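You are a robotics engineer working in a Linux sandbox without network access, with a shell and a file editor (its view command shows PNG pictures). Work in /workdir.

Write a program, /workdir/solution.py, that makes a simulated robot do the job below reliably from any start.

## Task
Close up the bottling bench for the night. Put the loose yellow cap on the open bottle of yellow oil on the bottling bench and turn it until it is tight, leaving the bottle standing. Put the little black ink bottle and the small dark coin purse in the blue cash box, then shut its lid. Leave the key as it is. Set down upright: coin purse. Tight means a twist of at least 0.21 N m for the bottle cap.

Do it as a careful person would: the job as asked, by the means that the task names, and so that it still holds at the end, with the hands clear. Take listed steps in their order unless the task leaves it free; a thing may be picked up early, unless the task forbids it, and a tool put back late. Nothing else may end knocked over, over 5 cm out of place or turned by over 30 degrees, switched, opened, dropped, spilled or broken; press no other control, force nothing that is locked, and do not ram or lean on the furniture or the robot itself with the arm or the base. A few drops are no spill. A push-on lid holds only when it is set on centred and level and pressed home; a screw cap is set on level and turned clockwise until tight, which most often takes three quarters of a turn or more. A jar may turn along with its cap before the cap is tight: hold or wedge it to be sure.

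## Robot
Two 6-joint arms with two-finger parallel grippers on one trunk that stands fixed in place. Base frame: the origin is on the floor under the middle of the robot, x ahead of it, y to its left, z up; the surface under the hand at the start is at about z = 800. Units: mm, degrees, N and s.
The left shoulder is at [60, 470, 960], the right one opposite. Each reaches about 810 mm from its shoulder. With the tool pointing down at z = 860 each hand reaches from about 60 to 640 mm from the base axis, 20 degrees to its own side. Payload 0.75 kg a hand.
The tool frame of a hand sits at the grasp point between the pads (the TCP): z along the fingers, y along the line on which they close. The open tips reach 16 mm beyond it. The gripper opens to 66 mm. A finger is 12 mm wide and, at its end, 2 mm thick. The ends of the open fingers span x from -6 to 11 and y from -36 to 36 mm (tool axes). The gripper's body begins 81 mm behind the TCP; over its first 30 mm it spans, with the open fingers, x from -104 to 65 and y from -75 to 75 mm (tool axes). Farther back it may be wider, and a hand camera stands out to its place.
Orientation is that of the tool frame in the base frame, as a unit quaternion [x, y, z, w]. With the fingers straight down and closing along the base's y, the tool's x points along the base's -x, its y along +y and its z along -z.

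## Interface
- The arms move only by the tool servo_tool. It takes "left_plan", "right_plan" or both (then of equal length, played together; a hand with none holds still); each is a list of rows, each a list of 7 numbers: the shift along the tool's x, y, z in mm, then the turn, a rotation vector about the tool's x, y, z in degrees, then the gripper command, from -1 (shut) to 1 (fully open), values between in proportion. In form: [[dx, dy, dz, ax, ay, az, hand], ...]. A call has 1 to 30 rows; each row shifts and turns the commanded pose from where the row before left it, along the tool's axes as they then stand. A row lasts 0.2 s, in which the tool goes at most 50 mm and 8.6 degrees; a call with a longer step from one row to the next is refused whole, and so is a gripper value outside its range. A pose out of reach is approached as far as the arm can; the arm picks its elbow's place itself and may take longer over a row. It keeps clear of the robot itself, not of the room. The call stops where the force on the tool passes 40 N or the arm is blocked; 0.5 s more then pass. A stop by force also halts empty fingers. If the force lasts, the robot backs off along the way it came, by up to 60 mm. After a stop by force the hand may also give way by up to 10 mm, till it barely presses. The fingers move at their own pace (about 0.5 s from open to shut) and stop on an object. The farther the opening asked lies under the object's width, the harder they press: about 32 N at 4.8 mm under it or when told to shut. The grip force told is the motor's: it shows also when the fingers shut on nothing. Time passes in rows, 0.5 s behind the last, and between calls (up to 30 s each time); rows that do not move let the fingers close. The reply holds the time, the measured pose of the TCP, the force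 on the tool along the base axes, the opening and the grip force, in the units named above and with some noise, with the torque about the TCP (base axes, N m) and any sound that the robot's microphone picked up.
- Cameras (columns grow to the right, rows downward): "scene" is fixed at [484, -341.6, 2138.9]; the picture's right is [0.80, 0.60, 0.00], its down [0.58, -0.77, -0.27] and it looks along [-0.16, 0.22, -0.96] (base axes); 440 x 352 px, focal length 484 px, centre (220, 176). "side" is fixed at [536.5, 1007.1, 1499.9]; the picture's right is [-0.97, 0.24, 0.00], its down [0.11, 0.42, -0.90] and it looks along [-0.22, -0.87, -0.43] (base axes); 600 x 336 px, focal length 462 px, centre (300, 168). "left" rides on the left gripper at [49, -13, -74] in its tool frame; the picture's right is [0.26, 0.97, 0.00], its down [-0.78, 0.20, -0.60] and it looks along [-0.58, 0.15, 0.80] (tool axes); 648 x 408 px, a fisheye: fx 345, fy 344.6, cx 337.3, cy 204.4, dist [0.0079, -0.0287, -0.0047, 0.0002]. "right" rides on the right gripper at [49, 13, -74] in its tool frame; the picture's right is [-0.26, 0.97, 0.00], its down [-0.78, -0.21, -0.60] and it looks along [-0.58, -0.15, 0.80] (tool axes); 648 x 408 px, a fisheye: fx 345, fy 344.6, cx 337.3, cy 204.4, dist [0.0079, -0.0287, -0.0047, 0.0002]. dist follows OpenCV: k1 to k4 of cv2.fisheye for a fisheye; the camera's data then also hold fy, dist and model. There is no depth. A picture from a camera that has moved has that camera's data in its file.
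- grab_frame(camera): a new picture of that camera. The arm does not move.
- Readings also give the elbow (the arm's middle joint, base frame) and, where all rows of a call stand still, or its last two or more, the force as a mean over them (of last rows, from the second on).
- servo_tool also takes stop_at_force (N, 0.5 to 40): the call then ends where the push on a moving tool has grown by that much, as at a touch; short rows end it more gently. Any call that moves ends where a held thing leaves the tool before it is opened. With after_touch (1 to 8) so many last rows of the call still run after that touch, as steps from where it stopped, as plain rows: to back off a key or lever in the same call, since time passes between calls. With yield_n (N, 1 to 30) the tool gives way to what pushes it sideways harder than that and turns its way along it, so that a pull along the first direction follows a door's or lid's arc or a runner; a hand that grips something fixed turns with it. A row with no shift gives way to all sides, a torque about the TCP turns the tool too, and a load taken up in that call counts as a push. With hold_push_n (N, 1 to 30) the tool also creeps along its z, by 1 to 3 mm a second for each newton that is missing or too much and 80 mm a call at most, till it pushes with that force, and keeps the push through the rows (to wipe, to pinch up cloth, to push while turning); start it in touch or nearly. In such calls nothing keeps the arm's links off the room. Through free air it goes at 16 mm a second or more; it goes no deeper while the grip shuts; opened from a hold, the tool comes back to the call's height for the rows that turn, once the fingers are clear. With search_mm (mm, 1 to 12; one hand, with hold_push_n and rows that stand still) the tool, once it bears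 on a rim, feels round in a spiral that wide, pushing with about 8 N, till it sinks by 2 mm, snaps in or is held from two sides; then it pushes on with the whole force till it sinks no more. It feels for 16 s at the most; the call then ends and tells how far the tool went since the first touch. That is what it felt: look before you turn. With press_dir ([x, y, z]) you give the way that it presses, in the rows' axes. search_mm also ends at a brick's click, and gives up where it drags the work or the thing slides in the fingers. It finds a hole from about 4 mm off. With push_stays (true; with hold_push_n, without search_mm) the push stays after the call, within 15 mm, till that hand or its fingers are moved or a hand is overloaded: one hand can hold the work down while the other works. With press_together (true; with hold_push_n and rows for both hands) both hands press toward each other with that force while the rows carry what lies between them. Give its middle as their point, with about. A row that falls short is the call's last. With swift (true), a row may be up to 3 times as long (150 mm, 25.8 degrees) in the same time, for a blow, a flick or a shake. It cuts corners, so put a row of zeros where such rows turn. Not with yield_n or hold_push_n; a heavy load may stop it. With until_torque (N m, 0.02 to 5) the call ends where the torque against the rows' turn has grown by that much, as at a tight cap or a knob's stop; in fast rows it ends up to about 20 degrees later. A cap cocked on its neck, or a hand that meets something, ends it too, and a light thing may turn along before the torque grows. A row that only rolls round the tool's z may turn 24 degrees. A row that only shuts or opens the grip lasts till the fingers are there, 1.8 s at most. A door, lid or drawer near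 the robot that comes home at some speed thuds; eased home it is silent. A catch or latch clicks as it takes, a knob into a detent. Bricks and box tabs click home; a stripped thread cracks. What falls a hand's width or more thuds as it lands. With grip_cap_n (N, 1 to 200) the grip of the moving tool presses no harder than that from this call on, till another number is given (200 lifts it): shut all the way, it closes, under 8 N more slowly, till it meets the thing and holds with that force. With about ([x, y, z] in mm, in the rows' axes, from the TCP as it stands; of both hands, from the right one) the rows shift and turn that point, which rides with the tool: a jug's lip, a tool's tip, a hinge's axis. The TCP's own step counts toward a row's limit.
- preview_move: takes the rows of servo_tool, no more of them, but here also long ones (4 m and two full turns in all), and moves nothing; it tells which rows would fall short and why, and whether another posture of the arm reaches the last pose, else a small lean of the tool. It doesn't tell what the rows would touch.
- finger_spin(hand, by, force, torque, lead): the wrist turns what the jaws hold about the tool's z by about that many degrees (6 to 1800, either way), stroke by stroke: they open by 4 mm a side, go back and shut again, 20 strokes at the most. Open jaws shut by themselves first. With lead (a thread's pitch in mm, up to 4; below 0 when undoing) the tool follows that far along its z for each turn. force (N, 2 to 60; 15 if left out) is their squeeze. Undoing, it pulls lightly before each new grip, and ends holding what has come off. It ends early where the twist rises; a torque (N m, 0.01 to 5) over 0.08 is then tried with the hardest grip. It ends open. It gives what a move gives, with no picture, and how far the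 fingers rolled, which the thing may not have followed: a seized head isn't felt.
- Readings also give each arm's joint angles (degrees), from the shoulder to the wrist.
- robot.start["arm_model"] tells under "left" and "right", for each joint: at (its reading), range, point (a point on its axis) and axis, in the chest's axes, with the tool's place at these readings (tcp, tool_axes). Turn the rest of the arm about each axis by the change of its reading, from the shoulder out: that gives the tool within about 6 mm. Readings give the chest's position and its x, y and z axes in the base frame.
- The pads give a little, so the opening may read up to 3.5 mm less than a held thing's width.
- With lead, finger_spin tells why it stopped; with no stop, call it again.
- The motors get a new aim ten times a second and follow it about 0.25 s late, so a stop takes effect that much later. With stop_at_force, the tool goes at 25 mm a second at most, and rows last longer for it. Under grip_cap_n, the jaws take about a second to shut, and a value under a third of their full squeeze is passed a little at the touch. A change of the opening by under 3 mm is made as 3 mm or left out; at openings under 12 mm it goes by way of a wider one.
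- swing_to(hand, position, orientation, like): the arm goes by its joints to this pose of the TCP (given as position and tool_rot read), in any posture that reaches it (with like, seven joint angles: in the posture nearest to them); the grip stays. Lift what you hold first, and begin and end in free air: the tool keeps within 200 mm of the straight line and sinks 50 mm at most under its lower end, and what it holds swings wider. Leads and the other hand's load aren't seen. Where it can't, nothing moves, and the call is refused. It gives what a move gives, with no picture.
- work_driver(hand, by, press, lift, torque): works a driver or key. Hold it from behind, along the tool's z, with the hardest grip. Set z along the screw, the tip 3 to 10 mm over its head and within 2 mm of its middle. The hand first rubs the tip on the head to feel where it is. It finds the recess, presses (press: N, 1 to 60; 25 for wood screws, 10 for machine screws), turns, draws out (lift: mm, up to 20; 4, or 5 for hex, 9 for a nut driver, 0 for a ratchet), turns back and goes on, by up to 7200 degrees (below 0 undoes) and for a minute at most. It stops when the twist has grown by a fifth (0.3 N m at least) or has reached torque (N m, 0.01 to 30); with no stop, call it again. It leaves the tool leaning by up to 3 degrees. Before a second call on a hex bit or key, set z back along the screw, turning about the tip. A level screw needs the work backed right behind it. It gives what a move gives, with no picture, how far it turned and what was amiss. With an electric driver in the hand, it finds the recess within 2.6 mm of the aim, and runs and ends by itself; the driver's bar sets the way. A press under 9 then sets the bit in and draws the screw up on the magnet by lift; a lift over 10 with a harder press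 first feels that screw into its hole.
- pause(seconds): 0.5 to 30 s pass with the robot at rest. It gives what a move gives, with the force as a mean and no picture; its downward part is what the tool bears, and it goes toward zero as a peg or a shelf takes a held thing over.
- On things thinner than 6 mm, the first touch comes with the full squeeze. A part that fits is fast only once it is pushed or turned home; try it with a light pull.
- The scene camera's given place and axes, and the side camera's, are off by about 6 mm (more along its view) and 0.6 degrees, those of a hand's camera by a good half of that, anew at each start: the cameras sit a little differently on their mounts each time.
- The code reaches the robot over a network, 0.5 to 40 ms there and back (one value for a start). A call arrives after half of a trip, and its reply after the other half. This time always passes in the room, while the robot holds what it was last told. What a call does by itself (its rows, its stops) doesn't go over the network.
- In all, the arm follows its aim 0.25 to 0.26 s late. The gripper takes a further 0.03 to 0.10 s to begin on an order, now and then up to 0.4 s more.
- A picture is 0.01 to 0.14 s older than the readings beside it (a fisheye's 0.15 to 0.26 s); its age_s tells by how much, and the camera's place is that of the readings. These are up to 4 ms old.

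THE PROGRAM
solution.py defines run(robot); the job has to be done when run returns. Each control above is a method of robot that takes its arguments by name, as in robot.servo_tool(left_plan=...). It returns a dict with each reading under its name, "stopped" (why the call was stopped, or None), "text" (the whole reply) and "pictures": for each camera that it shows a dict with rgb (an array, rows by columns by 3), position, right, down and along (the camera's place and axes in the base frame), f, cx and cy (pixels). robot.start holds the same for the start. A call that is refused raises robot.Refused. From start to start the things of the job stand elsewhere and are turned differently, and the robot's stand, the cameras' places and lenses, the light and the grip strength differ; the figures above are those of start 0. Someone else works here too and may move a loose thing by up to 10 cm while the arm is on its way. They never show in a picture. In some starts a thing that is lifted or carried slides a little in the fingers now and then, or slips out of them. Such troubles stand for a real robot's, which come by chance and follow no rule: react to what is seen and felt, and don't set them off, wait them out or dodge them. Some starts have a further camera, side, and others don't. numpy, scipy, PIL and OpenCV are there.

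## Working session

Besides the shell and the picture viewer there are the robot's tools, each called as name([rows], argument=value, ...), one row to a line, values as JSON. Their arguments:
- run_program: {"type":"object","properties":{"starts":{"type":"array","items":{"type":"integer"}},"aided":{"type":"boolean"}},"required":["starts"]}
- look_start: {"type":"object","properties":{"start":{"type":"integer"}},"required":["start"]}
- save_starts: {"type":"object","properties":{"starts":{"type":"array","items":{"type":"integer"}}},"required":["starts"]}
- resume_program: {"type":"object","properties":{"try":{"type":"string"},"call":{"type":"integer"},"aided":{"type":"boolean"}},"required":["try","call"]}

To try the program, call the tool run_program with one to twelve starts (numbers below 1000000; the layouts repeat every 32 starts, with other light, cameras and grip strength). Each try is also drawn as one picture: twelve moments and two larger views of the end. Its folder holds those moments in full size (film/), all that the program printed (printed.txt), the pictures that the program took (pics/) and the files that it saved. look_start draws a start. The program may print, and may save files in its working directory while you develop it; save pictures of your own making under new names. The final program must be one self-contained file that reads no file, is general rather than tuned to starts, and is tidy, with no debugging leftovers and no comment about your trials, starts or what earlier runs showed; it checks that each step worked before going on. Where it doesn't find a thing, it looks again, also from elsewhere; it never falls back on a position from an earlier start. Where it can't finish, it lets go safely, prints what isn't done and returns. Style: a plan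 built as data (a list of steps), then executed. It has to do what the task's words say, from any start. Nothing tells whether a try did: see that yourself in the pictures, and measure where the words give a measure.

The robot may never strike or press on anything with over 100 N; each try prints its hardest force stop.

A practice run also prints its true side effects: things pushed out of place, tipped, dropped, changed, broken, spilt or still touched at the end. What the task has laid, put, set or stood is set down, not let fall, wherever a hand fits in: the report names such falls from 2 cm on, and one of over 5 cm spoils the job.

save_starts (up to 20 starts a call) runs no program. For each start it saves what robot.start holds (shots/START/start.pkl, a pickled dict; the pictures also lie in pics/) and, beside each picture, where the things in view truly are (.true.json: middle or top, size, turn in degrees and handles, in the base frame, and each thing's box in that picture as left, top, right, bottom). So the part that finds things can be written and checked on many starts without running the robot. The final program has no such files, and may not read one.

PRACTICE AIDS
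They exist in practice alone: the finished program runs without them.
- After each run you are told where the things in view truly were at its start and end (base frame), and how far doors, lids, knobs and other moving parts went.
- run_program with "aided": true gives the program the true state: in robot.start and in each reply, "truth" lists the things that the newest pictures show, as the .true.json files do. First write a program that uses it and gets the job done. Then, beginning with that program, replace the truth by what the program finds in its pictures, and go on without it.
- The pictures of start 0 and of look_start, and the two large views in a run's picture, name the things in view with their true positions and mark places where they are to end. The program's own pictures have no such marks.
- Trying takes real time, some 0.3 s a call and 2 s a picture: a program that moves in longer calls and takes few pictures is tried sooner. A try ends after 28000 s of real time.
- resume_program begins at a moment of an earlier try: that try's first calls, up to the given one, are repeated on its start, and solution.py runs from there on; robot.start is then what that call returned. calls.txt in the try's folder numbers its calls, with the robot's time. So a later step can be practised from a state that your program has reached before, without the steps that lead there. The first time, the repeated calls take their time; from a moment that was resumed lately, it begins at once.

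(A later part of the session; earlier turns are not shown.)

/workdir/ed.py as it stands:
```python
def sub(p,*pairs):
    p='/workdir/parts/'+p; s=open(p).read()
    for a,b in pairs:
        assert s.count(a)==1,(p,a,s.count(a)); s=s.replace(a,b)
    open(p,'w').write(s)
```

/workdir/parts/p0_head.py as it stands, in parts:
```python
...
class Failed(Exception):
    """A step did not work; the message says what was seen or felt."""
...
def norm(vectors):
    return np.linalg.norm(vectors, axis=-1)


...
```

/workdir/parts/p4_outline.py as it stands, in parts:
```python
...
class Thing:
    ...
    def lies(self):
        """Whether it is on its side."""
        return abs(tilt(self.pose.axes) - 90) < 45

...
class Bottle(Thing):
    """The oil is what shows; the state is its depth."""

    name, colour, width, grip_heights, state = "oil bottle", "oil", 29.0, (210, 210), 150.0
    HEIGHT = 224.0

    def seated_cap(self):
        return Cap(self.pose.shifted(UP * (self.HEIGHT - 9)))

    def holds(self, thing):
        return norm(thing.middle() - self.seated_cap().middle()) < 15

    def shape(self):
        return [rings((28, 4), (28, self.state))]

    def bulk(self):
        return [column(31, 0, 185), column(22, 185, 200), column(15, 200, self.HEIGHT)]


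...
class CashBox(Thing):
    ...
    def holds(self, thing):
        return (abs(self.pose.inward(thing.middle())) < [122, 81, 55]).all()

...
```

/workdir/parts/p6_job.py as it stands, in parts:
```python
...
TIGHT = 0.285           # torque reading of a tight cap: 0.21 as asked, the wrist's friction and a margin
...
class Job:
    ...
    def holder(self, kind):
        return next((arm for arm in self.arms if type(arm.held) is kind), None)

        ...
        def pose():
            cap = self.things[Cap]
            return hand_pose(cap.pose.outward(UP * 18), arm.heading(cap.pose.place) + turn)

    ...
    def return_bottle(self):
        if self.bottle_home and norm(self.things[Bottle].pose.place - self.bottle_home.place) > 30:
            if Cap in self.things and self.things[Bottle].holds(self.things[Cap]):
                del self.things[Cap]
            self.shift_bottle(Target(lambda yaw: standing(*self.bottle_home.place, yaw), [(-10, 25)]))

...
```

```bash
cd /workdir && cat parts/p5_arm.py parts/p7_plan.py parts/dbg.py
```

```text
# ---------------------------------------------------------------- arms

PINCH = np.array([2.5, 0.0, 10.0])      # the middle of the pads' ends, in the tool frame
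WIDE_OPEN = 66.0
CUBE = lattice(*[[-1, 0, 1]] * 3)
MARGIN = 22.0                           # room kept around the arm in free moves
TOUCH = 4.0                             # force beyond friction from which the tool counts as borne
STIFFNESS = np.array([2500, 2300, 3200, np.inf, np.inf, np.inf])    # of the joints that press, in N mm a degree
# Balls (x, y, z, radius) that hold one finger, y counted from its pad, and the rest of the hand.
FINGER_BALLS = np.array([[3, 2, 12, 5.5], [2, 5, 2, 8.5], [-5, 9, -13, 10], [6, 9, -13, 10], [-10, 14, -33, 13],
                         [9, 14, -33, 13], [-10, 19, -58, 19], [10, 19, -58, 19]])
HAND_BALLS = np.array([[x, y, -96, 21] for x in (-14, 14) for y in (-58, -29, 0, 29, 58)]
                      + [[-85, 0, -110, 35], [-50, 0, -122, 25], [47, 0, -88, 28], [0, 0, -128, 38], [0, 0, -165, 33]])
# Balls on the forearm: share of the way from wrist to elbow, inward shift along the wrist's axis, radius.
FOREARM_BALLS = np.array([[share, 0, 30] for share in np.arange(0, 0.85, 0.08)] + [[0.27, 22, 28], [0.92, 0, 45]])


class Arm:
    """Moves one arm by its joint angles, clear of given solids, and knows what it holds."""

    def __init__(self, robot, side):
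        self.robot, self.side, self.reply = robot, side, robot.start
        self.chain = Chain(robot.start, side)
        self.aim, self.opening = self.joints(), WIDE_OPEN
        self.play = np.zeros(6)     # where each joint stands in its band of friction, from -1 to 1
        self.held = None            # the thing in the fingers, posed in the tool's frame
        self.random = np.random.default_rng(0)

    def reading(self, name):
        return np.array(self.reply[f"{self.side}_{name}"], float)

    def read_pose(self):
        return Pose(self.reading("position"), Rotation.from_quat(self.reading("tool_rot")).as_matrix())

    def joints(self):
        return self.chain.inverse(*self.read_pose())[0]

    def tool(self):
        return self.chain.true_tool(self.joints())

    def load(self):
        """The held thing, posed in the room."""
        return self.held.at(self.tool() @ self.held.pose)

    def levers(self):
        """For each joint, its torque per force on the tool."""
        axes, points = self.chain.forward(self.joints())[2:]
        return np.cross(axes, points[4] - points)

    def borne(self):
        """The upward force on the tool beyond friction, reckoned at the shoulder, where friction shows least."""
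        lever, friction = self.levers()[1], (self.chain.softness(self.joints())[1] * STIFFNESS)[1]
        return lever @ self.reading("ft_force") / lever[2] - friction / abs(lever[2])

    def heading(self, point):
        return bearing(point - self.chain.shoulder)

    def look(self):
        view = View(self.robot.grab_frame(camera=self.side)["pictures"][self.side])
        view.ride_on(self.chain, self.read_pose(), self.reading("grip_width"))
        return view

    def balls(self, joints, held, opening):
        """Centres and radii of balls that hold the arm and its load at these true joint angles; the hand's come first."""
        position, axes, joint_axes, points = self.chain.forward(joints)
        balls = [HAND_BALLS] + [(FINGER_BALLS + [0, opening / 2, 0, 0]) * [1, side, 1, 1] for side in (-1, 1)]
        if held:
            middle, *_, half, _ = held.bulk()[0]
            centres = held.pose.outward(middle + CUBE * (half - half.min()))
            balls.append(np.column_stack([centres, np.full(len(centres), half.min())]))
        balls = np.vstack(balls)
        centres = np.vstack([position + balls[:, :3] @ axes.T, (points[1] + 2 * points[2]) / 3,
                             points[4] + FOREARM_BALLS[:, :2] @ [points[2] - points[4], -np.sign(points[0, 1]) * joint_axes[4]]])
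        return centres + self.chain.error[Chain.BASE], np.r_[balls[:, 3], 45, FOREARM_BALLS[:, 2]]

    def clearance(self, joints, solids, held, opening):
        """Least distance of the arm and its load from the solids, and of the hand's body from the bench."""
        centres, radii = self.balls(joints, held, opening)
        return min((distances(centres, solids) - radii).min(), (centres[:, 2] - radii)[:len(HAND_BALLS)].min() - BENCH_Z - 10)

    def reach(self, pose):
        """The true joint angles for a pose, and how far it lies within the arm's reach and limits."""
        joints, spare = self.chain.inverse(pose.place - self.chain.error[Chain.BASE], pose.axes)
        motors = joints - self.chain.error[Chain.OFFSET]
        slack = min(*(motors - self.chain.limits[:, 0]), *(self.chain.limits[:, 1] - motors), motors[2] - 20, motors[4] - 12)
        return joints, min(2 * (spare - 4), 14 + spare / 4, 3 * (slack - 3))

    def room(self, pose, solids, held=None, opening=0.0):
        """The lesser of reach and clearance at a pose."""
        joints, spare = self.reach(pose)
        return min(spare, self.clearance(joints, solids, held, opening))

    def span(self, first, last):
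        """A measure in mm of the way between two sets of joint angles."""
        marks = [Pose(*self.chain.forward(joints)[:2]).outward([[0, 0, 30], [-110, 0, -110], [0, 0, -200]])
                 for joints in (first, last)]
        return norm(marks[0] - marks[1]).mean() + 0.5 * abs(first - last).max()

    def route(self, goal, solids):
        """A short, clear way from the present true joint angles to the goal's, with up to two stops between."""
        nodes, opening = [self.reach(self.tool())[0], goal], self.reading("grip_width")
        solids = np.array(solids + [block([200, -900, 0], [1000, 900, BENCH_Z + 15])])

        def tool(joints):
            return Pose(*self.chain.forward(joints)[:2])

        ends = [(tool(node).place, self.clearance(node, solids, self.held, opening)) for node in nodes]

        def is_clear(joints):
            place = tool(joints).place
            needed = min(MARGIN, *(room - 3 + 0.1 * norm(place - end) for end, room in ends))
            return self.clearance(joints, solids, self.held, opening) >= needed

        @functools.lru_cache(None)
        def length(edge):
            return self.span(*(nodes[k] for k in edge)) + 20

        @functools.lru_cache(None)
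        def is_open(edge):
            return all(map(is_clear, self.random.permutation(np.linspace(*(nodes[k] for k in edge), int(length(edge) / 8)))))

        for batch in range(10):
            firsts = [k for k in range(2, len(nodes)) if is_open((0, k))]
            lasts = [k for k in range(2, len(nodes)) if is_open((k, 1))]
            ways = [(0, 1)] + [tuple(dict.fromkeys((0, first, last, 1))) for first in firsts for last in lasts]
            for edges in sorted((list(zip(way, way[1:])) for way in ways), key=lambda edges: sum(map(length, edges))):
                if all(map(is_open, edges)):
                    return [(nodes[first], nodes[last]) for first, last in edges]
            for _ in range(150):
                share, size = np.clip(self.random.uniform(-0.4, 1.4), 0, 1), self.random.uniform(0.1, 1 + 0.15 * batch)
                pose = tool(nodes[0] + share * (goal - nodes[0]))
                outward = towards(self.heading(pose.place) - 90) * self.random.uniform(-10, 60)
                pose = pose.turned(size * (outward + self.random.normal(0, 12, 3)), pose.place)
                joints, spare = self.reach(pose.shifted(size * self.random.normal(150 * UP, 70)))
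                if spare > 5 and tool(joints).place[0] > 230 and is_clear(joints):
                    nodes.append(joints)
        raise Failed(f"the {self.side} arm has no clear way")

    def follow(self, path, retries=2):
        """Send the motors' aim through these joint angles, one a row, and come to rest.

        With the elbow nearly straight, the joints' friction alone can read as the force limit; such a stop is retried.
        """
        path = [*path, path[-1]]
        for first in range(0, len(path), 30):
            aims, joints = [self.aim] + path[first:first + 30], self.joints()
            poses = [Pose(*self.chain.forward(aim)[:2]) for aim in aims]
            steps = [before.inverse() @ after for before, after in zip(poses, poses[1:])]
            rows = [np.r_[step.place, rotvec(step.axes), 2 * self.opening / WIDE_OPEN - 1].tolist() for step in steps]
            try:
                self.reply, self.aim = self.robot.servo_tool(**{f"{self.side}_plan": rows}), aims[-1]
            except self.robot.Refused as refusal:
                raise Failed(str(refusal)) from refusal
            moved = self.joints() - joints
            sag, friction = self.chain.softness(joints)
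            strain = (aims[-1] - aims[0] - moved) / friction
            self.play = np.clip(self.play + strain + 2 * (moved - np.clip(moved, -0.25, 0.25)), -1, 1)
            if self.reply["stopped"]:
                self.aim, self.play = self.joints(), -sag / friction
                if not retries or self.aim[2] > 55 or "force" not in self.reply["stopped"]:
                    raise Failed(self.reply["stopped"])
                rest = path[norm(path[:-1] - self.aim).argmin():-1]
                return self.follow([*np.linspace(self.aim, rest[0], 5)[1:-1], *rest], retries - 1)
            if self.held and self.reading("grip_width") < 0.4 * self.held.width:
                lost, self.held = self.held, None
                raise Failed(f"the {lost.name} has left the fingers")

    def sweep(self, goal, pace=1.0):
        """Go straight to these joint angles, starting and ending softly."""
        way = np.linspace(self.joints(), goal, 9)
        poses = [Pose(*self.chain.forward(joints)[:2]) for joints in way]
        rows = 8 * max(max(norm(after.place - before.place) / 46, norm(rotvec(before.axes.T @ after.axes)) / 8)
                       for before, after in zip(poses, poses[1:])) / pace
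        times = np.linspace(0, 1, int(rows) + 5)[1:-1]
        speeds = np.minimum(np.minimum(times, 1 - times) * (len(times) + 1) / 3, 1)
        sense = np.tanh((goal - way[0]) / 0.3)
        first, last = (joints + sag + sense * friction for joints in way[::8] for sag, friction in [self.chain.softness(joints)])
        self.follow([(self.aim + first) / 2, *(first + np.outer(np.cumsum(speeds) / speeds.sum(), last - first))])

    def step(self, goal):
        """Shift each motor's aim by what its joint lacks to these angles, and by most of its play if it turns back."""
        lack = np.clip(goal - self.joints(), -8, 8)
        slack = (np.sign(lack) - self.play) * self.chain.softness(goal)[1] * np.clip(abs(lack) - 0.1, 0, 0.8)
        self.ease_to(self.aim + slack + lack, self.aim + slack)

    def ease_to(self, aim, first=None):
        """Bring the motors' aim a short way, through a first one if given."""
        first = self.aim if first is None else first
        self.follow(np.linspace(first, aim, 3 + int(abs(aim - first) @ [1, 1, 0.7, 0.5, 0.5, 0.5] / 4))[1:])

    def move_to(self, pose, solids):
        """Go to a pose around the solids: in sweeps where there is room, else in small steps."""
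        goal, spare = self.reach(pose)
        if spare < 0:
            raise Failed(f"the {self.side} arm does not reach {np.round(pose.place)}")
        opening = self.reading("grip_width")
        for first, last in self.route(goal, solids):
            way = np.linspace(first, last, int(self.span(first, last) / 8) + 2)[1:]
            for tight, run in itertools.groupby(way, lambda joints: self.clearance(joints, solids, self.held, opening) < 16):
                motors = [joints - self.chain.offsets(joints) for joints in run]
                for angles in motors if tight else []:
                    self.step(angles)
                if not tight:
                    self.sweep(motors[-1], 0.6 if self.held else 1.0)

    def nudge(self, pose):
        """One step toward a pose, but not down against what bears the tool; gives what the tool then lacks."""
        rise = max(self.tool().place[2] - pose.place[2], 0) if self.borne() > TOUCH else 0
        self.step(self.chain.motor_angles(*pose.shifted(UP * rise)))
        return pose.place - self.tool().place

    def settle(self, pose, within):
        """Work against the joints' friction till the tool is this near a pose, or just clear of what bears it there."""
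        goal = pose
        for _ in range(12):
            if self.borne() > TOUCH:
                self.relax()
                goal = pose.shifted(UP * max(self.tool().place[2] + 1 - pose.place[2], 0))
            if norm((goal.place - self.tool().place) * [1, 1, 0.5]) > within:
                self.nudge(goal)
        gap = norm(pose.place - self.tool().place)
        if gap > within + 4.5:
            raise Failed(f"the {self.side} hand stays {gap:.0f} mm off its aim")

    def glide(self, goal, step=7.0):
        """Go along a line in steps, each of which makes up for what the last one lacked."""
        start = self.tool()
        count = int(max(norm(goal.place - start.place) / step, norm(rotvec(start.axes.T @ goal.axes)) / 4)) + 1
        for share in np.linspace(0, 1, count + 1)[1:]:
            if norm(self.nudge(start.toward(goal, share))) > step + 9:
                raise Failed(f"something holds the {self.side} hand back")

    def lower(self, pose, depth):
        """Go down through a pose till the tool is borne or this far below it; gives its height over the pose."""
        for height in np.arange(self.tool().place[2] - pose.place[2] - 1.5, -depth - 1, -1.5):
            if -self.nudge(pose.shifted(UP * height))[2] > 8 or self.borne() > TOUCH:
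                break
        self.relax()
        return self.tool().place[2] - pose.place[2]

    def relax(self):
        """Stay in place, pressing on nothing."""
        self.ease_to(self.joints() + self.chain.softness(self.joints())[0])
        self.play[:] = 0

    def push(self, force, gain):
        """The change of aim that goes this share of the way to pressing straight down with a force."""
        return gain * self.levers() @ (self.reading("ft_force") - UP * force) / STIFFNESS

    def grip(self, opening):
        self.opening = min(opening, WIDE_OPEN)
        self.follow([self.aim])


# ---------------------------------------------------------------- the plan

# A step needs the results of some earlier ones; those do nothing while their result still holds.
Step = namedtuple("Step", "name action arguments needs", defaults=((), ()))
SURVEY = Step("find the things", Job.survey)
FETCH = Step("bring the bottle in reach", Job.fetch_bottle)
SEAT = Step("set the cap on", Job.seat_cap, needs=[FETCH])
TIGHTEN = Step("tighten the cap", Job.tighten_cap, needs=[SEAT])
RETURN = Step("put the bottle back", Job.return_bottle)
CLEAR = Step("clear the way into the box", Job.open_lid)
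INK = Step("stow the ink", Job.stow, (Ink, Purse))
PURSE = Step("stow the purse", Job.stow, (Purse,))
SHUT = Step("shut the lid", Job.shut_lid, needs=[INK, PURSE])
LEAVE = Step("draw the hands back", Job.empty_hands)
PLAN = [SURVEY, FETCH, SEAT, TIGHTEN, RETURN, CLEAR, INK, PURSE, SHUT, LEAVE]
ATTEMPTS = 4


def carry_out(job, step):
    """Try a step, and after each mishap look around and try again; tells whether it worked."""
    for _ in range(ATTEMPTS):
        try:
            if job.in_doubt:
                job.recover()
                for earlier in step.needs:
                    earlier.action(job, *earlier.arguments)
            job.in_doubt = False
            step.action(job, *step.arguments)
            return True
        except Failed as mishap:
            job.in_doubt = True
            print(f"Trying to {step.name}: {mishap}.")
    return False


def run(robot):
    job, undone = Job(robot), []
    for step in PLAN:
        if any(earlier in undone for earlier in step.needs) or not carry_out(job, step):
            undone.append(step)
            carry_out(job, LEAVE)
    print("Not done: " + "; ".join(step.name for step in undone) + "." if undone else "The bench is closed up.")




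# ================= development logging
import pickle, time, sys, traceback, builtins, os
np.set_printoptions(suppress=True,linewidth=200)
def log(*a):
    with open('log.txt','a') as f: builtins.print(*[np.round(x,2) if isinstance(x,(np.ndarray,float,np.floating)) else x for x in a],file=f)
def print(*a): builtins.print(*a); log('##',*a)
JL=[]; PICS=[]; TRUTH={}; NCALL=[0]; JOB=[None]
def _note(r):
    out=[]
    for t in r.get('truth') or []:
        if t['name'] in('oil bottle','bottle cap','ink bottle','coin purse','cash box','cash box lid','cash box key') and 'centre' in t and not(t['name']=='bottle cap' and t['centre'][1]>300):
            v=[t['now']] if 'now' in t else [int(x) for x in t['centre']+[t['yaw'],t['tilt']]]
            if TRUTH.get(t['name'])!=v: TRUTH[t['name']]=v; out.append(t['name'].replace('bottle','').replace('cash box ','').strip()+str(v).replace(',',''))
    return ' '.join(out)
def _wrap(cls,name,after):
    f=getattr(cls,name) if cls else globals()[name]
    @functools.wraps(f)
    def g(*a,**k):
        r=None
        try: r=f(*a,**k); return r
        finally: after(r,*a)
    setattr(cls,name,g) if cls else globals().__setitem__(name,g)
def _where(): return '/'.join([f.name for f in traceback.extract_stack() if f.filename==_where.__code__.co_filename and f.name not in('g','_where','_follow','_look','_fit','run','step','nudge','ease_to','<lambda>','<genexpr>','<module>','main')][-2:])
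def _follow(r,a,path,*_):
    JL.append((a.side,_where(),a.aim.copy(),a.joints(),a.held and a.held.name,a.reading('ft_force'),a.reading('ft_torque'))); p=a.tool(); ex=[l for l in a.reply['text'].split('\n') if not l.startswith(('left_','right_','clock','chest','right joints','left joints','stops so far'))]
    lag=a.read_pose().place-a.chain.forward(a.aim)[0]
    log(NCALL[0],a.side[0],_where(),np.round(p.place,1),'lag',np.int32(np.round(lag)),'J6',round(a.joints()[5]),'F',np.int32(np.round(a.reading('ft_force'))),'Tz',a.reading('ft_torque')[2],'w',a.reading('grip_width'),_note(a.reply),*ex)
_wrap(Arm,'follow',_follow)
def _pack(v): return v if isinstance(v,dict) else {k:(np.uint8(x) if k=='rgb' else x) for k,x in v.__dict__.items() if k not in('red','blue','bright','cold','texture','covered')}
def _look(v,*a):
    if v is not None:
        v.n=len(PICS); v.tag=_where(); PICS.append(v)
        for k,w in enumerate(PICS[:-1]):
            if not isinstance(w,dict) and JOB[0] and JOB[0].map and w not in JOB[0].map.views: PICS[k]=_pack(w)
_wrap(Arm,'look',_look); _wrap(Job,'scene',_look)
FITS=[]
def _fit(r,views,thing,*a):
    if r and len(views)==1 and 'search' not in [f.name for f in traceback.extract_stack()]:
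        t=r[0]; FITS.append((views[0].n,t.name,t.parts(),r[1])); log('  fit',views[0].n,_where(),t.name,np.round(t.pose.place,1),'d',np.round(t.middle()-thing.middle(),1),'yaw',round(bearing(t.pose.axes[:,0])),'tilt',round(tilt(t.pose.axes),1),'state',round(t.state,1),'sup',r[1])
_wrap(None,'fit_outline',_fit)
_wrap(None,'refine',lambda r,*a:r and 'search' not in [f.name for f in traceback.extract_stack()] and log('  refine',r[0].name,r[0].pose.place,r[0].state,r[1]))
_wrap(None,'search',lambda r,*a:r and log('  search',r[0].name,r[0].pose.place,round(bearing(r[0].pose.axes[:,0])),round(tilt(r[0].pose.axes)),r[0].state,r[1]))
_wrap(None,'find_neck',lambda r,v,g:r and log('  neck',v.n,r[0],'d',r[0]-g,r[1],'cam',v.place-r[0]))
_wrap(None,'optimise',lambda r,rate,b,f,*a:log('  opt',f[11:],r,*([] if r is None else [np.round(rate(r)[0])])))
_wrap(BenchMap,'calibrate',lambda r,m,V:log('  cal',r,m.agreement(m.links),V[0].chain.error))
_wrap(Job,'__init__',lambda r,j,robot:(JOB.__setitem__(0,j),log(_note(robot.start))))
_wrap(Job,'measure_load',lambda r,j,a:a.held and log('  held',a.held.middle(),a.held.pose.axes[:,2]*57.3))
class _Pk(pickle.Pickler):
    def persistent_id(self,o):
        if isinstance(o,type) and globals().get(o.__name__) is o and o.__module__==__name__: return o.__name__
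        if isinstance(o,_Counted): return 'robot'
class _Un(pickle.Unpickler):
    def persistent_load(self,n): return ROBOT[0] if n=='robot' else globals()[n]
def _vget(v): return {k:(cv2.imencode('.png',np.uint8(np.round(x*127+127)))[1] if k in('texture','covered') else x) for k,x in v.__dict__.items() if k not in('rgb','red','blue','bright','cold','free')} if SAVING else v.__dict__
View.__getstate__=_vget; SAVING=[]; ROBOT=[None]
def save_state(j):
    SAVING.append(1); _Pk(open(f'state{NCALL[0]}.pkl','wb')).dump(j); SAVING.clear(); log('  saved',NCALL[0])
def load_state(run,n):
    j=_Un(open(f'/workdir/runs/{run}/state{n}.pkl','rb')).load(); NCALL[0]=n; JOB[0]=j
    for v in j.map.views: v.texture,v.covered=[np.float32(x) if x.dtype!=np.uint8 else np.float32(cv2.imdecode(x,0))/127-1 for x in(v.texture,v.covered)]
    return j
class _Counted:
    def __init__(s,r): s._r=r; s.start=r.start; s.Refused=r.Refused
    def __getattr__(s,n):
        def f(**k): NCALL[0]+=1; return getattr(s._r,n)(**k)
        return f
def _stepped(name):
    f=getattr(Job,name)
    def g(j,*a):
        if j.map: save_state(j)
        log('STEP',name,*[x.name for x in a],_note(j.robot.start) if not TRUTH else ''); return f(j,*a)
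    return g
_new={}
for _s in PLAN: _new[_s.name]=_s._replace(action=_stepped(_s.action.__name__),needs=[_new[n.name] for n in _s.needs])
PLAN=list(_new.values())
_run=run
def run(robot):
    t0=time.process_time(); robot=ROBOT[0]=_Counted(robot)
    try: _run(robot)
    except Exception: log(traceback.format_exc()); raise
    finally:
        log('cpu',time.process_time()-t0)
        pickle.dump(dict(views=[{k:(tuple(x) if k=='mount' and x else x) for k,x in _pack(v).items() if k!='chain'} for v in PICS],fits=FITS,joints=JL,start={k:v for k,v in robot.start.items() if k!='pictures'}),open('data.pkl','wb'))
def aim_at(run,call,side):
    L=[int(l.split()[0]) for l in open(f'/workdir/runs/{run}/log.txt') if l.split()[1:2] in(['l'],['r'])]; J=pickle.load(open(f'/workdir/runs/{run}/data.pkl','rb'))['joints']
    return [j[2] for n,j in zip(L,J) if n<=call and j[0]==side][-1]
```

```bash
cd /workdir && head -c 29000 parts/p6_job.py
```

```text
# ---------------------------------------------------------------- the job

HOVER = 45.0            # how far over a grasp the hand begins and ends
SPARE_OPENING = 14.0    # how much wider than a thing the fingers are opened
LEAST_ROOM = 2.0        # clearance under which a grasp is not tried
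FOUND = 0.34            # score from which a search counts as a find
STROKE = 280.0          # how far the wrist turns the cap with one grip
RESISTS = 0.14          # torque reading from which the cap is near its seat
TIGHT = 0.285           # torque reading of a tight cap: 0.21 as asked, the wrist's friction and a margin
# Where the left hand looks over the bench from, as x, y, z and yaw; the right hand's round is the mirror image.
ROUND = [(270, 430, 1150, 0), (350, 300, 1110, 40), (470, 320, 1110, 0), (420, 400, 1110, -70), (350, 300, 1110, -70),
         (330, 220, 1130, -10), (260, 160, 1130, 15), (255, 290, 1140, -35)]
PARK = (250, 500, 1160, 0)

# Where a thing may be put: a function from values to its pose and their bounds; then functions from that pose
# to further rooms and a cost, and to the poses by which the thing gets there; and the kind of thing it may touch.
Target = namedtuple("Target", "pose bounds rate way touches",
                    defaults=(lambda pose: ([], 0.0), lambda pose: [pose.shifted(UP * HOVER), pose], None))


class NoRoom(Failed):
    """No pose of the hand was found that is in reach and clear of things."""


def optimise(rate, bounds, failure):
    """The values within bounds for which rate, which gives a list of rooms and a cost, is best."""
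    def penalty(values):
        rooms, cost = rate(values)
        return (np.maximum(MARGIN - np.array(rooms), 0) ** 2).sum() / 15 + cost

    found = []
    for seed, enough in enumerate((12, 8, LEAST_ROOM)):
        found.append(differential_evolution(penalty, bounds, strategy="rand1bin", maxiter=12 * len(bounds), popsize=8, tol=0,
                                            atol=0.1, mutation=(0.3, 0.8), seed=seed, polish=False).x)
        values = min(found, key=penalty)
        if min(rate(values)[0]) >= enough:
            return values
    raise NoRoom(failure)


class Things(dict):
    """The things whose places are known, by kind."""

    def __missing__(self, kind):
        raise Failed(f"the {kind.name} is not to be seen")


class Job:
    """The robot, what it knows of the bench, and the steps of the job."""

    def __init__(self, robot):
        self.robot, self.arms = robot, [Arm(robot, "right"), Arm(robot, "left")]
        self.map, self.things, self.bottle_home, self.in_doubt = None, Things(), None, False

    # ---- looking

    def holder(self, kind):
        return next((arm for arm in self.arms if type(arm.held) is kind), None)

    def arm_for(self, kind):
        return self.holder(kind) or min(self.arms, key=lambda arm: norm(self.things[kind].middle() - arm.chain.shoulder))

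    def others(self, *kinds):
        return [thing for kind, thing in self.things.items() if kind not in kinds and not self.holder(kind)]

    def solids(self, *without):
        platform = block([-300, -900, 0], [195, 900, BENCH_Z + 45])
        return [platform] + [solid for thing in self.others(*without) for solid in thing.solids()]

    def visit(self, arm, x, y, z, yaw):
        side = np.sign(arm.chain.shoulder[1])
        arm.move_to(hand_pose(np.array([x, side * y, z]), side * yaw), self.solids())

    def park(self, but=None):
        for arm in self.arms:
            if arm is not but and norm(abs(arm.tool().place) - PARK[:3]) > 40:
                self.visit(arm, *PARK)

    def scene(self):
        self.park()
        view = View(self.robot.grab_frame(camera="scene")["pictures"]["scene"])
        if self.map:
            view.place, view.axes = self.map.scene.place, self.map.scene.axes
        return view

    def round(self, arm):
        """Pictures from a round over the bench, whose stops differ a little each time."""
        views = []
        arm.grip(0 if arm.held else WIDE_OPEN)
        for stop in ROUND:
            self.visit(arm, *(stop + arm.random.uniform([-15, -5, 0, -15], [5, 15, 10, 15])))
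            views.append(arm.look().without(arm.load().parts() if arm.held else []))
        self.park()
        return views

    def find(self, views, kind):
        """Look for a thing where it was, then over the whole bench, standing or fallen; forget it if it is nowhere."""
        known, box = self.things.get(kind), self.things.get(CashBox)
        if known and known is not box and box and box.holds(known) and box.state < 45:
            return
        guesses = [self.things.pop(kind)] if known else []
        if known and kind is CashBox:
            guesses += [known.at(state=0), known.at(state=known.WIDE_OPEN)]
        if kind is Cap and Bottle in self.things:
            guesses.append(self.things[Bottle].seated_cap())
        thing, score = max([(None, 0)] + [refine(views, guess, self.others(), 8) for guess in guesses], key=lambda fit: fit[1] or 0)
        for fall in ([0, 0, 0], *kind.falls):
            if (score or 0) < FOUND:
                thing, score = search(views, kind(Pose(np.zeros(3), rot(fall))).rested(), self.others(), np.array([450, 0]), 650)
        if score >= FOUND:
            self.things[kind] = thing.rested(BENCH_Z + box.FLOOR) if CashBox in self.things and box.holds(thing) else thing

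    def look_around(self):
        """Find all things anew, and calibrate the arms on the way if that is still to do."""
        views = [self.scene()]
        bench = self.map or BenchMap(views[0], [arm.chain for arm in self.arms])
        for arm in self.arms:
            views += self.round(arm)
            if not self.map and not bench.calibrate(views[-len(ROUND):]):
                for each in self.arms:
                    each.chain.error[:] = 0
                raise Failed(f"the {arm.side} hand's pictures of the bench do not agree")
        self.map = bench
        for kind in (CashBox, Bottle, Cap, CappedBottle, Purse, Ink):
            if not self.holder(kind):
                self.find(views, kind)

    def confirm(self, kind, *views):
        """A thing's place as pictures show it, which has to be close to where it was."""
        known = self.things[kind]
        thing, score = refine(views, known, self.others(kind), 8)
        if not score or score < 0.06 or norm(thing.pose.place - known.pose.place) > 12:
            raise Failed(f"the {kind.name} is not seen where it should be")
        return thing

    def look_closely(self, arm, kind, learn=False):
        """A thing's place as the hand right over it sees it; the clear bottle shows too poorly from there."""
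        if kind is Bottle:
            return self.things[kind]
        view = arm.look()
        if learn:
            self.map.learn(view)
        return self.confirm(kind, view)

    def measure_load(self, arm):
        """See how the held thing sits in the fingers; a large slide has to fit clearly better than a small one."""
        view, tool = arm.look(), arm.tool()
        near, far = (fit_outline([view], arm.load(), [4, 0.7, 4, 0.5, pivot, 0.5, 0], reaches, tool.axes)
                     for pivot, reaches in ((0.5, (2, 1.5, 1)), (arm.held.pivoting, (8, 5, 3, 1.5, 1))))
        thing, support = far if far[1] > near[1] + 0.12 else near
        if support > 0.45:
            arm.held = thing.at(tool.inverse() @ thing.pose)

    # ---- places and grasps

    def in_box(self, kind, reserved=None):
        """The cash box's floor as a target, less some balls that are to stay free."""
        box = self.things[CashBox]

        def rate(pose):
            return [] if reserved is None else [(distances(reserved[0], kind(pose).solids()) - reserved[1]).min()], 0.0

        return Target(lambda x, y, yaw: box.pose @ standing(x, y, box.FLOOR, yaw), [(-105, 105), (-65, 50), (-200, 200)], rate)

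    def on_neck(self):
        """The bottle's mouth as a target for the cap.

        The cap fits more closely than the arm can aim. So it comes down tilted, with its low edge beside the neck,
        is drawn against the neck, which centres the two, and only then is levelled.
        """
        mouth = self.things[Bottle].pose.outward(UP * Bottle.HEIGHT)
        out = towards(self.arm_for(Cap).heading(mouth))

        def way(level):
            tilted = level.turned(20 * np.cross(out, UP), mouth)
            return [tilted.shifted(by * out + up * UP) for by, up in ((-4, HOVER), (-4, 14), (-4, 1.5), (2.5, 1.5))] + [
                level.shifted(2 * out - 3 * UP)]

        return Target(lambda yaw: standing(*mouth, yaw), [(-200, 200)], way=way, touches=Bottle)

    def on_bench(self, kind, near, more_rooms=lambda pose: []):
        """Bare wood near a point as a target."""
        place, axes = self.things[kind].pose
        bare = self.map.bare_wood(place)

        def rate(pose):
            return [bare(pose.place) - 20, *more_rooms(pose)], 0.1 * norm((pose.place - near)[:2]) + norm(pose.axes - axes)[0]

        return Target(lambda x, y, yaw: standing(x, y, yaw=yaw), [(250, 650), (-600, 600), (-200, 200)], rate)

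    def aside(self, kind):
        """Free bench in easy reach as a target."""
        return self.on_bench(kind, self.arm_for(kind).chain.shoulder * [1, 0.85, 1] + [340, 0, 0])

    @staticmethod
    def rate_placing(arm, held, target, values, solids):
        goal = target.pose(*values)
        (rooms, cost), (first, *_, last) = target.rate(goal), target.way(goal)
        return rooms + [arm.room(pose @ held.pose.inverse(), solids, held, held.width + SPARE_OPENING)
                        for pose in (first, last)], cost

    def plan_placing(self, arm, target):
        """The best pose for the held thing within a target."""
        solids = np.array(self.solids(target.touches))
        return target.pose(*optimise(lambda values: self.rate_placing(arm, arm.held, target, values, solids),
                                     target.bounds, f"no room to put the {arm.held.name} down"))

    def plan_grasp(self, kind, target):
        """A tool pose in a thing's frame that leaves room both where it is and within a target, and its pose there."""
        arm, thing = self.arm_for(kind), self.things[kind]
        solids, around_target = np.array(self.solids(kind)), np.array(self.solids(kind, target.touches))
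        heading, lies = arm.heading(thing.middle()), thing.lies()

        def tool(turn, lean, along, height):
            yaw = bearing(thing.pose.axes[:, 2 * lies]) + 180 * (turn > 0) if thing.period or lies else heading + turn
            return hand_pose(thing.pose.outward([along, 0, height]), yaw, lean, PINCH)

        def rate(values):
            pose = tool(*values[:4])
            rooms, cost = self.rate_placing(arm, thing.at(pose.inverse() @ thing.pose), target, values[4:], around_target)
            rooms += [arm.room(pose.shifted(UP * lift), solids, None, thing.width + SPARE_OPENING) for lift in (0, HOVER)]
            return rooms, cost + abs(values[1:4]) @ [0.1, 0.3, 0.1]

        bounds = [(-170, 170), (-45, 55), (-thing.grip_span, thing.grip_span), thing.grip_heights] + target.bounds
        values = optimise(rate, bounds, f"no room to take the {thing.name}")
        return thing.pose.inverse() @ tool(*values[:4]), target.pose(*values[4:])

    # ---- handling

    def pick(self, kind, target, lift=HOVER):
        """Take a thing in a way that suits a target, looking twice on the way down; gives the arm that holds it."""
        arm = self.arm_for(kind)
        if type(arm.held) is kind:
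            return arm
        if arm.held:
            self.empty_hands()
        grasp = self.plan_grasp(kind, target)[0]
        self.park(but=arm)
        arm.grip(kind.width + SPARE_OPENING)
        arm.move_to((self.things[kind].pose @ grasp).shifted(UP * HOVER), self.solids())
        pose = self.look_closely(arm, kind, learn=True).pose @ grasp
        arm.settle(pose.shifted(UP * HOVER), 4)
        arm.glide(pose.shifted(UP * 6))
        arm.glide(pose, 3.5)
        thing = self.look_closely(arm, kind)
        arm.settle(thing.pose @ grasp, 1.2)
        arm.grip(0)
        width = arm.reading("grip_width")
        if abs(width + 1.5 - thing.width) > 6:
            raise Failed(f"the fingers shut to {width:.0f} mm, so not on the {thing.name}")
        held = thing.at(arm.tool().inverse() @ thing.pose)
        arm.held = held.at(held.pose.shifted([0, -held.pose.outward(grasp.outward(PINCH))[1], 0]))
        arm.glide(arm.tool().shifted(UP * lift))
        return arm

    def carry(self, arm, target):
        """Bring the held thing over its best place within a target; gives its pose there."""
        self.measure_load(arm)
        goal = self.plan_placing(arm, target)
        arm.move_to(target.way(goal)[0] @ arm.held.pose.inverse(), self.solids())
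        self.measure_load(arm)
        return goal

    def let_go(self, arm):
        thing, arm.held = arm.load(), None
        self.things[type(thing)] = thing
        above = arm.tool().shifted(UP * HOVER)
        arm.grip(thing.width + SPARE_OPENING)
        arm.glide(above, 5)

    def set_down(self, arm, goal):
        """Lower the held thing till it stands, let go, and see that it is there."""
        kind, pose = type(arm.held), goal @ arm.held.pose.inverse()
        arm.glide(pose.shifted(UP * 12))
        height = arm.lower(pose, 10)
        if height > 10:
            raise Failed(f"the {kind.name} was held up {height:.0f} mm over its place")
        self.let_go(arm)
        self.things[kind] = self.things[kind].at(goal)
        self.things[kind] = self.look_closely(arm, kind)

    def move(self, kind, target):
        arm = self.pick(kind, target)
        self.set_down(arm, self.carry(arm, target))

    def shift_bottle(self, target):
        """Take the bottle by its top, and bring it straight to a target, close over the bench."""
        arm = self.pick(Bottle, target, 14)
        self.set_down(arm, self.plan_placing(arm, target))
        self.things[Bottle] = self.confirm(Bottle, *self.round(arm))

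    def swing_lid(self, angle):
        """Take the lid's rim between the open fingers and ease it to an angle, so that it never falls freely."""
        box = self.things[CashBox]
        angles, low = np.linspace(box.state, max(angle, 11), 4), min(box.state, angle)
        solids = [np.array(self.solids(CashBox) + box.at(state=now + 3).solids()) for now in angles]

        def fork(now, flip, along, *turns):
            """The tool in the lid's frame, with the rim on its lower finger's pad, 20 mm behind the tip."""
            inward, dip = (np.interp(now, [low, max(box.state, angle)], pair) for pair in (turns[:2], turns[2:]))
            side = 1 if flip > 0 else -1
            rim = np.array([np.clip(along, -125, 125), max(abs(along) - 125, 0) - 171, 0])
            axes = hand_pose(rim, inward, 90 - dip).axes @ rot(UP * 90 * side)
            return Pose(rim - axes @ [2, -side * WIDE_OPEN / 2, -4], axes)

        def tool(now, values):
            return box.pose @ box.at(state=now).hinge() @ fork(now, *values)

        def rate(values):
            arm, rooms = self.arms[int(values[0])], []
            for now, each in zip(angles, solids):
                rooms.append(arm.room(tool(now, values[1:]), each, None, WIDE_OPEN) + 8)
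                tips = fork(now, *values[1:]).outward(lattice([2], [-33, 33], [16]))
                rooms += [2 * min(125 - abs(x), 171 + y) - 8 for x, y, z in tips if now > 55 or z < tips[:, 2].mean()]
            rooms.append(90 - abs(np.diff([arm.reach(tool(now, values[1:]))[0] for now in angles], axis=0)).max())
            for end in (0, -1):
                pose = tool(angles[end], values[1:])
                rooms.append(arm.room(pose.shifted(-55 * pose.axes[:, 2]), solids[end], None, WIDE_OPEN))
            return rooms, 0.0

        choice, *values = optimise(rate, [(0, 1.99), (-1, 1), (-175, 175), (-20, 200), (-20, 200), (-20, 45), (-35, 35)],
                                   "no room to take the lid")
        arm, first = self.arms[int(choice)], tool(box.state - 4, values)
        self.park(but=arm)
        arm.grip(WIDE_OPEN)
        arm.move_to(first.shifted(-55 * first.axes[:, 2]), self.solids())
        arm.glide(first)
        for now in np.linspace(box.state - 4, angle, int(abs(box.state - angle) / 2.5) + 2)[1:]:
            if norm(arm.nudge(tool(now, values))) > 16:
                raise Failed(f"the lid does not go past {now:.0f} degrees")
        return arm, tool(angle, values)

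    def check_lid(self, angle):
        """Look at the lid from both sides and from above."""
        self.things[CashBox], views = self.things[CashBox].at(state=angle), []
        for arm in self.arms:
            self.park(but=arm)
            self.visit(arm, 400, 330, 1100, -90)
            views.append(arm.look())
            self.map.learn(views[-1])
        self.things[CashBox] = box = self.confirm(CashBox, self.scene(), *views)
        if abs(box.state - angle) > 5:
            raise Failed(f"the lid stands at {box.state:.0f} degrees")

    def sight_neck(self, arm):
        """Look straight down into the bottle's mouth, and correct its place by that."""
        bottle, solids = self.things[Bottle], self.solids()
        mouth, eye = bottle.pose.outward(UP * (Bottle.HEIGHT - 4)), self.map.eye(arm.chain)
        yaw, = optimise(lambda values: ([arm.room(hand_pose(mouth + UP * 145, values[0], -12, eye), solids, arm.held) - 5],
                                        0.01 * abs(wrap(values[0] - bearing(-arm.tool().axes[:, 0])))),
                        [(-200, 200)], "no room to look into the bottle")
        pose = hand_pose(mouth + UP * 145, yaw, -12, eye)
        arm.move_to(pose, solids)
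        arm.settle(pose, 2)
        found, score = find_neck(arm.look().without(arm.load().parts()), mouth)
        if score < 2:
            raise Failed("the bottle's mouth is not seen where it should be")
        self.things[Bottle] = bottle.at(bottle.pose.shifted(found - mouth))

    def sight_cap(self, arm):
        """Look at the cap on the bottle from close above, and correct the places of both by that."""
        cap, support = fit_outline([arm.look()], self.things[Cap], [6, 6, 4, 0, 0, 0, 0], (8, 4, 2, 1))
        if support < 0.6:
            raise Failed("the cap is not seen where it was set")
        bottle = self.things[Bottle]
        self.things[Cap], self.things[Bottle] = cap, bottle.at(bottle.pose.shifted(cap.pose.place - bottle.pose.place)).rested()

    def grip_cap(self, arm, turn):
        """Take the cap on the bottle from straight above, with the wrist turned so far from its middle."""
        def pose():
            cap = self.things[Cap]
            return hand_pose(cap.pose.outward(UP * 18), arm.heading(cap.pose.place) + turn)

        arm.grip(Cap.width + SPARE_OPENING)
        arm.move_to(pose().shifted(UP * 32), self.solids(Bottle))
        for height in (14, 0):
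            self.sight_cap(arm)
            arm.glide(pose().shifted(UP * height), 4)
        arm.settle(pose(), 0.8)
        arm.grip(0)
        if abs(arm.reading("grip_width") + 1.5 - Cap.width) > 4:
            raise Failed("the fingers did not shut on the cap")

    @staticmethod
    def twist(arm):
        """Turn the gripped cap clockwise by one stroke; gives the greatest torque that was read for a while.

        The bottle is pressed to the bench so that it does not turn along. With the joints' friction on top of
        that, the reading may touch the force limit; the press is then built up again.
        """
        end, torques = arm.aim[5] + STROKE, [0.0]
        for force in (5, 10, 14):
            arm.ease_to(arm.aim + arm.push(force, 0.6))
        for _ in range(50):
            force, gain, turn = (27, 0.4, 3) if torques[-1] > RESISTS else (16, 0.25, 10)
            step = arm.push(force, gain) + np.eye(6)[5] * turn
            with contextlib.suppress(Failed):
                arm.follow([arm.aim + step / 2, arm.aim + step], retries=0)
                torques.append(arm.reading("ft_torque")[2])
            greatest = np.convolve(torques, np.ones(4) / 4).max()
            if (greatest > TIGHT + 0.035 or min(torques[-12:]) > RESISTS or arm.aim[5] > end
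                    or arm.tool().place[2] < BENCH_Z + Bottle.HEIGHT):
                break
        arm.relax()
        return greatest

    def recover(self):
        """After a mishap: free the hands, raise them and see how things stand."""
        for arm in self.arms:
            with contextlib.suppress(Failed):
                arm.relax()
                if type(arm.held) is Bottle:
                    self.set_down(arm, arm.load().rested().pose)
            with contextlib.suppress(Failed):
                tool = arm.tool()
                if tool.place[2] < BENCH_Z + 270:
                    arm.grip(0 if arm.held else max(arm.opening, arm.reading("grip_width") + SPARE_OPENING * (arm.opening == 0)))
                    arm.move_to(tool.shifted(0.1 * (arm.chain.shoulder - tool.place) + UP * 0.9 * (BENCH_Z + 300 - tool.place[2])),
                                self.solids())
        self.look_around()

    def empty_hands(self):
        for arm in self.arms:
            if arm.held:
                self.move(type(arm.held), self.aside(type(arm.held)))
        self.park()

    # ---- the steps

    def survey(self):
        if not self.map:
            self.look_around()
        for kind in (CashBox, Bottle, Cap, Purse, Ink):
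            self.arm_for(kind)

    def fetch_bottle(self):
        """Bring the bottle nearer if the hand cannot stand upright over it."""
        arm, bottle = self.arm_for(Bottle), self.things[Bottle]

        def rooms(pose):
            over = hand_pose(pose.outward(UP * (Bottle.HEIGHT + 50)), arm.heading(pose.place))
            way = np.vstack(np.linspace(bottle.pose.place, pose.place, 6)[2:] + lattice([0], [0], [10, 90, 170])[:, None])
            return [arm.chain.inverse(*over)[1] - 14, distances(way, self.solids(Bottle)).min() - 30,
                    (norm(pose.place - self.things[Cap].pose.place) - 55) / 2]

        if rooms(bottle.pose)[0] < 0:
            self.bottle_home = self.bottle_home or bottle.pose
            self.shift_bottle(self.on_bench(Bottle, bottle.pose.place, rooms))

    def seat_cap(self):
        """Lower the cap till it sinks over the bottle's neck."""
        if not self.holder(Cap) and self.things[Bottle].holds(self.things[Cap]):
            return
        arm = self.pick(Cap, self.on_neck())
        for _ in range(3):
            self.sight_neck(arm)
            target = self.on_neck()
            goal = self.carry(arm, target)
            for pose in target.way(goal)[1:]:
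                arm.glide(pose @ arm.held.pose.inverse(), 4)
                arm.settle(pose @ arm.held.pose.inverse(), 1.5)
            if arm.lower(goal @ arm.held.pose.inverse(), 18) < -13:
                raise Failed("the cap does not come to rest on the bottle")
            self.measure_load(arm)
            cap = arm.load().pose
            if cap.place[2] < goal.place[2] - 4 and norm((cap.place - goal.place)[:2]) < 8 and tilt(cap.axes) < 12:
                self.let_go(arm)
                return
            arm.glide(arm.tool().shifted(UP * 25), 4)
        raise Failed("the cap stays on the rim of the bottle's mouth")

    def tighten_cap(self):
        arm = self.arm_for(Bottle)
        self.things[Cap] = Cap(standing(*self.things[Cap].pose.place))
        for _ in range(5):
            self.grip_cap(arm, STROKE / 2)
            torque = self.twist(arm)
            above = arm.tool().shifted(UP * 32)
            arm.grip(Cap.width + SPARE_OPENING)
            arm.glide(above, 5)
            self.sight_cap(arm)
            if torque > TIGHT:
                return
        raise Failed("the cap does not get tight")

    def return_bottle(self):
        if self.bottle_home and norm(self.things[Bottle].pose.place - self.bottle_home.place) > 30:
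            if Cap in self.things and self.things[Bottle].holds(self.things[Cap]):
                del self.things[Cap]
            self.shift_bottle(Target(lambda yaw: standing(*self.bottle_home.place, yaw), [(-10, 25)]))

    def open_lid(self):
        """Lay the lid right back if it stands between the stowing arm and the box."""
        box = self.things[CashBox]
        opened = box.at(state=box.WIDE_OPEN).solids()

        def gap(kind):
            return distances(self.things[kind].pose.place + lattice([0], [0], [60, 140, 220]), opened).min()

        if box.state < 90 and box.pose.inward(self.arm_for(Ink).chain.shoulder)[1] > 0 and gap(Bottle) > 55:
            for kind in (Ink, Purse):
                if gap(kind) < 40:
                    self.move(kind, self.aside(kind))
            arm, pose = self.swing_lid(box.WIDE_OPEN - 4)
            arm.glide(pose.shifted(-55 * pose.axes[:, 2]))
            self.check_lid(box.WIDE_OPEN)

    def stow(self, kind, following=None):
        """Stand a thing in the box, leaving the hand room for the one that follows."""
        if not self.holder(kind) and self.things[CashBox].holds(self.things[kind]):
            return
        reserved = None
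        with contextlib.suppress(Failed):
            if following:
                grasp, goal = self.plan_grasp(following, self.in_box(following))
                arm = self.arm_for(following)
                reserved = arm.balls(arm.reach(goal @ grasp)[0], following(grasp.inverse()), following.width + SPARE_OPENING)
        try:
            self.move(kind, self.in_box(kind, reserved))
        except NoRoom:
            self.move(kind, self.aside(kind))
            self.move(kind, self.in_box(kind))

    def shut_lid(self):
        if self.things[CashBox].state > 15:
            arm, pose = self.swing_lid(8)
            tip = pose.outward(lattice([2], [-37, 37], [16]))[:, 2].min()
            pose = pose.shifted(UP * (BENCH_Z + 60 - tip))
            arm.glide(pose, 3)
            arm.glide(pose.shifted(-36 * towards(bearing(pose.axes[:, 2]))), 3)
            arm.glide(arm.tool().shifted(UP * HOVER))
        self.check_lid(0)
```

```bash
cd /workdir && tail -c +29001 parts/p6_job.py
```

```text
(no output)
```

```bash
cd /workdir && cat ed.py mk.sh sl.sh t32.py t34.py; ls runs | tail -8; ls runs/032* | head -40
```

```text
def sub(p,*pairs):
    p='/workdir/parts/'+p; s=open(p).read()
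    for a,b in pairs:
        assert s.count(a)==1,(p,a,s.count(a)); s=s.replace(a,b)
    open(p,'w').write(s)
#!/bin/sh
cd /workdir; cat parts/p[0-9]_*.py "$@" parts/dbg.py > solution.py; python3 -c "import ast;ast.parse(open('solution.py').read())"
#!/bin/sh
# short log
for d in /workdir/runs/$1*; do echo "== $(basename $d)"; grep -E "${2:-^##|heard|Error|stopped|cal False}" $d/log.txt | cut -c1-${3:-170}; done
# per run: seatings, free turn, final torque, largest slide in fingers, largest surprise in a close look
import re,glob,sys,numpy as np
for d in sorted(sum([glob.glob('runs/'+a+'*') for a in sys.argv[1:]],[])):
    try: L=open(d+'/log.txt').read().split('\n')
    except Exception: continue
    T=[(int(m[1]),float(m[2])) for l in L if ' twist' in l or '/twist' in l for m in [re.search(r'J6 (\S+) .*Tz (\S+)',l)] if 'relax' not in l]
    t=np.array([x[1] for x in T] or [0]); turn=sum(b[0]-a[0] for a,b in zip(T,T[1:]) if 0<b[0]-a[0]<15 and b[1]<=0.14)
    H=[]; cur=None
    for l in L:
        if 'opt take' in l: cur=l.split('the ')[1].split(' [')[0].split()[0]; 
        m=re.search(r'fit \d+ \S*measure_load.* d \[(.*?)\].*sup (\S+)',l)
        if m: H.append((cur,np.linalg.norm(np.array(m[1].split(),float)),float(m[2])))
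    H=[(a[0],round(float((b if b[2]>a[2]+.12 else a)[1]),1),max(a[2],b[2])) for a,b in zip(H[::2],H[1::2])]
    print(d[5:],'necks',sum('  neck' in l for l in L),'turn',turn,'torque',round(np.convolve(t,np.ones(4)/4).max(),3),'slides',[h for h in H if h[1]>2.5 or h[2]<0.6],[l for l in L if l.startswith('cpu')])
import re,glob,numpy as np
for d in sorted(glob.glob('runs/0[123]*')):
    try: L=open(d+'/log.txt').read().split('\n')
    except Exception: continue
    last={}
    for l in L:
        for n,v in re.findall(r'(oil|cap|ink|purse|cash box)\[(-?\d+ -?\d+ -?\d+ -?\d+ -?\d+)\]',l):
            v=np.array(v.split(),float); w=re.search(r' w ([0-9.]+)',l)
            if n in last and np.linalg.norm((v-last[n])[:3])>(12 if n!='cash box' else 1.9) and w and (float(w[1])>36 or n=='cash box'): print(d[5:],n,last[n],v,l[:40])
            last[n]=v
031_start88
031_start89
031_start90
031_start91
032_start101
032_start92
032_start95
032_start96
runs/032_start101:
calls.txt
data.pkl
film
film.png
log.txt
pics
printed.txt
solution.py
state119.pkl
state186.pkl
state290.pkl
state372.pkl
state39.pkl
state428.pkl
state498.pkl
state568.pkl

runs/032_start92:
calls.txt
data.pkl
film
film.png
log.txt
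pics
printed.txt
solution.py
state109.pkl
state187.pkl
state292.pkl
state362.pkl
state39.pkl
state419.pkl
state485.pkl
state554.pkl

runs/032_start95:
calls.txt
data.pkl
film
```

```bash
cd /workdir && python3 - <<'E'
from ed import sub
sub('p6_job.py',
('''            if torque > TIGHT:
                return
''','''            if torque > TIGHT:
                self.things[Bottle].grip_heights = Bottle.BY_THE_CAP
                return
'''),
('''    def return_bottle(self):
        if self.bottle_home and norm(self.things[Bottle].pose.place - self.bottle_home.place) > 30:
''','''    def return_bottle(self):
        """Put the bottle back if it was fetched from far; its cap counts as part of it from here on."""
        if self.bottle_home and norm(self.things[Bottle].pose.place - self.bottle_home.place) > 38:
'''),
('''        if not self.holder(kind) and self.things[CashBox].holds(self.things[kind]):
            return
        reserved = None
''','''        if kind is Purse and self.things[kind].lies():
            raise Failed("the coin purse lies flat, and so is too wide for the fingers")
        if not self.holder(kind) and self.things[CashBox].holds(self.things[kind]):
            return
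        reserved = None
'''))
sub('p4_outline.py',
('''"oil bottle", "oil", 29.0, (210, 210), 150.0
    HEIGHT = 224.0
''','''"oil bottle", "oil", 30.0, (210, 210), 150.0
    HEIGHT, BY_THE_CAP = 224.0, (220.5, 220.5)
'''))
E
./mk.sh; for d in runs/02[6-9]* runs/03*; do grep -A14 'opt take the oil' $d/log.txt >/dev/null && { echo $d; awk '/opt take the oil/{f=1} f&&/pick\/grip/{n++; if(n%2==0){print; f=0}}' $d/log.txt | cut -c1-140; }; done
```

```text
runs/026_start71
50 r pick/grip [ 499.5 -219.6 1019.3] lag [  2  -1 -12] J6 -3 F [13  7  3] Tz 0.04 w 25.3 
420 r pick/grip [ 462.1 -222.3 1019.1] lag [ 2 -1 -9] J6 -134 F [0 0 0] Tz 0.02 w 28.9 oil[466 -222 912 43 0] cap[466 -222 1020 103 0]
runs/026_start93
51 r pick/grip [ 552.  -186.9 1020.3] lag [  2   1 -21] J6 -1 F [14 10  4] Tz -0.04 w 25.5 oil[551 -181 912 -29 0]
364 r pick/grip [ 497.8 -293.6 1019. ] lag [0 0 8] J6 -131 F [0 0 4] Tz 0.02 w 29.5 cap[501 -292 1020 6 0]
runs/030_start84
55 r pick/grip [ 536.1 -245.2 1019.6] lag [ 0 -1 -2] J6 -12 F [-15  -7   0] Tz 0.02 w 24.8 
302 r pick/grip [ 500.4 -293.9 1018.1] lag [  2  -2 -12] J6 -143 F [13  6  3] Tz -0.01 w 28.8 
runs/031_start91
50 r pick/grip [ 526.6 -235.4 1020.7] lag [  3   0 -15] J6 -1 F [20 11  5] Tz -0.06 w 25.8 
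284 r pick/grip [ 467.4 -224.1 1018.7] lag [  4   0 -12] J6 -149 F [13  8  1] Tz 0.0 w 28.2 
428 r pick/grip [ 419.8 -373.3 1020.7] lag [ 3 -2 -2] J6 -147 F [7 1 4] Tz 0.03 w 30.0 
runs/032_start101
53 r pick/grip [ 577.4 -207.5 1021. ] lag [  1   0 -21] J6 8 F [2 1 0] Tz -0.02 w 25.3 
306 r pick/grip [ 506.9 -335.  1017.2] lag [-2  0 -5] J6 -159 F [-11  -5   0] Tz -0.01 w 29.3 
runs/032_start92
51 r pick/grip [ 503.2 -162.1 1019.5] lag [ 1  0 -5] J6 -6 F [3 2 3] Tz 0.01 w 25.5 
305 r pick/grip [ 423.7 -149.  1020.8] lag [0 2 2] J6 21 F [ 9  8 11] Tz -0.04 w 29.4 
```

```bash
cd /workdir && python3 - <<'E'
from ed import sub
sub('p4_outline.py',('"oil", 30.0,','"oil", 29.0,'))
E
./mk.sh
```

```text
(no output)
```

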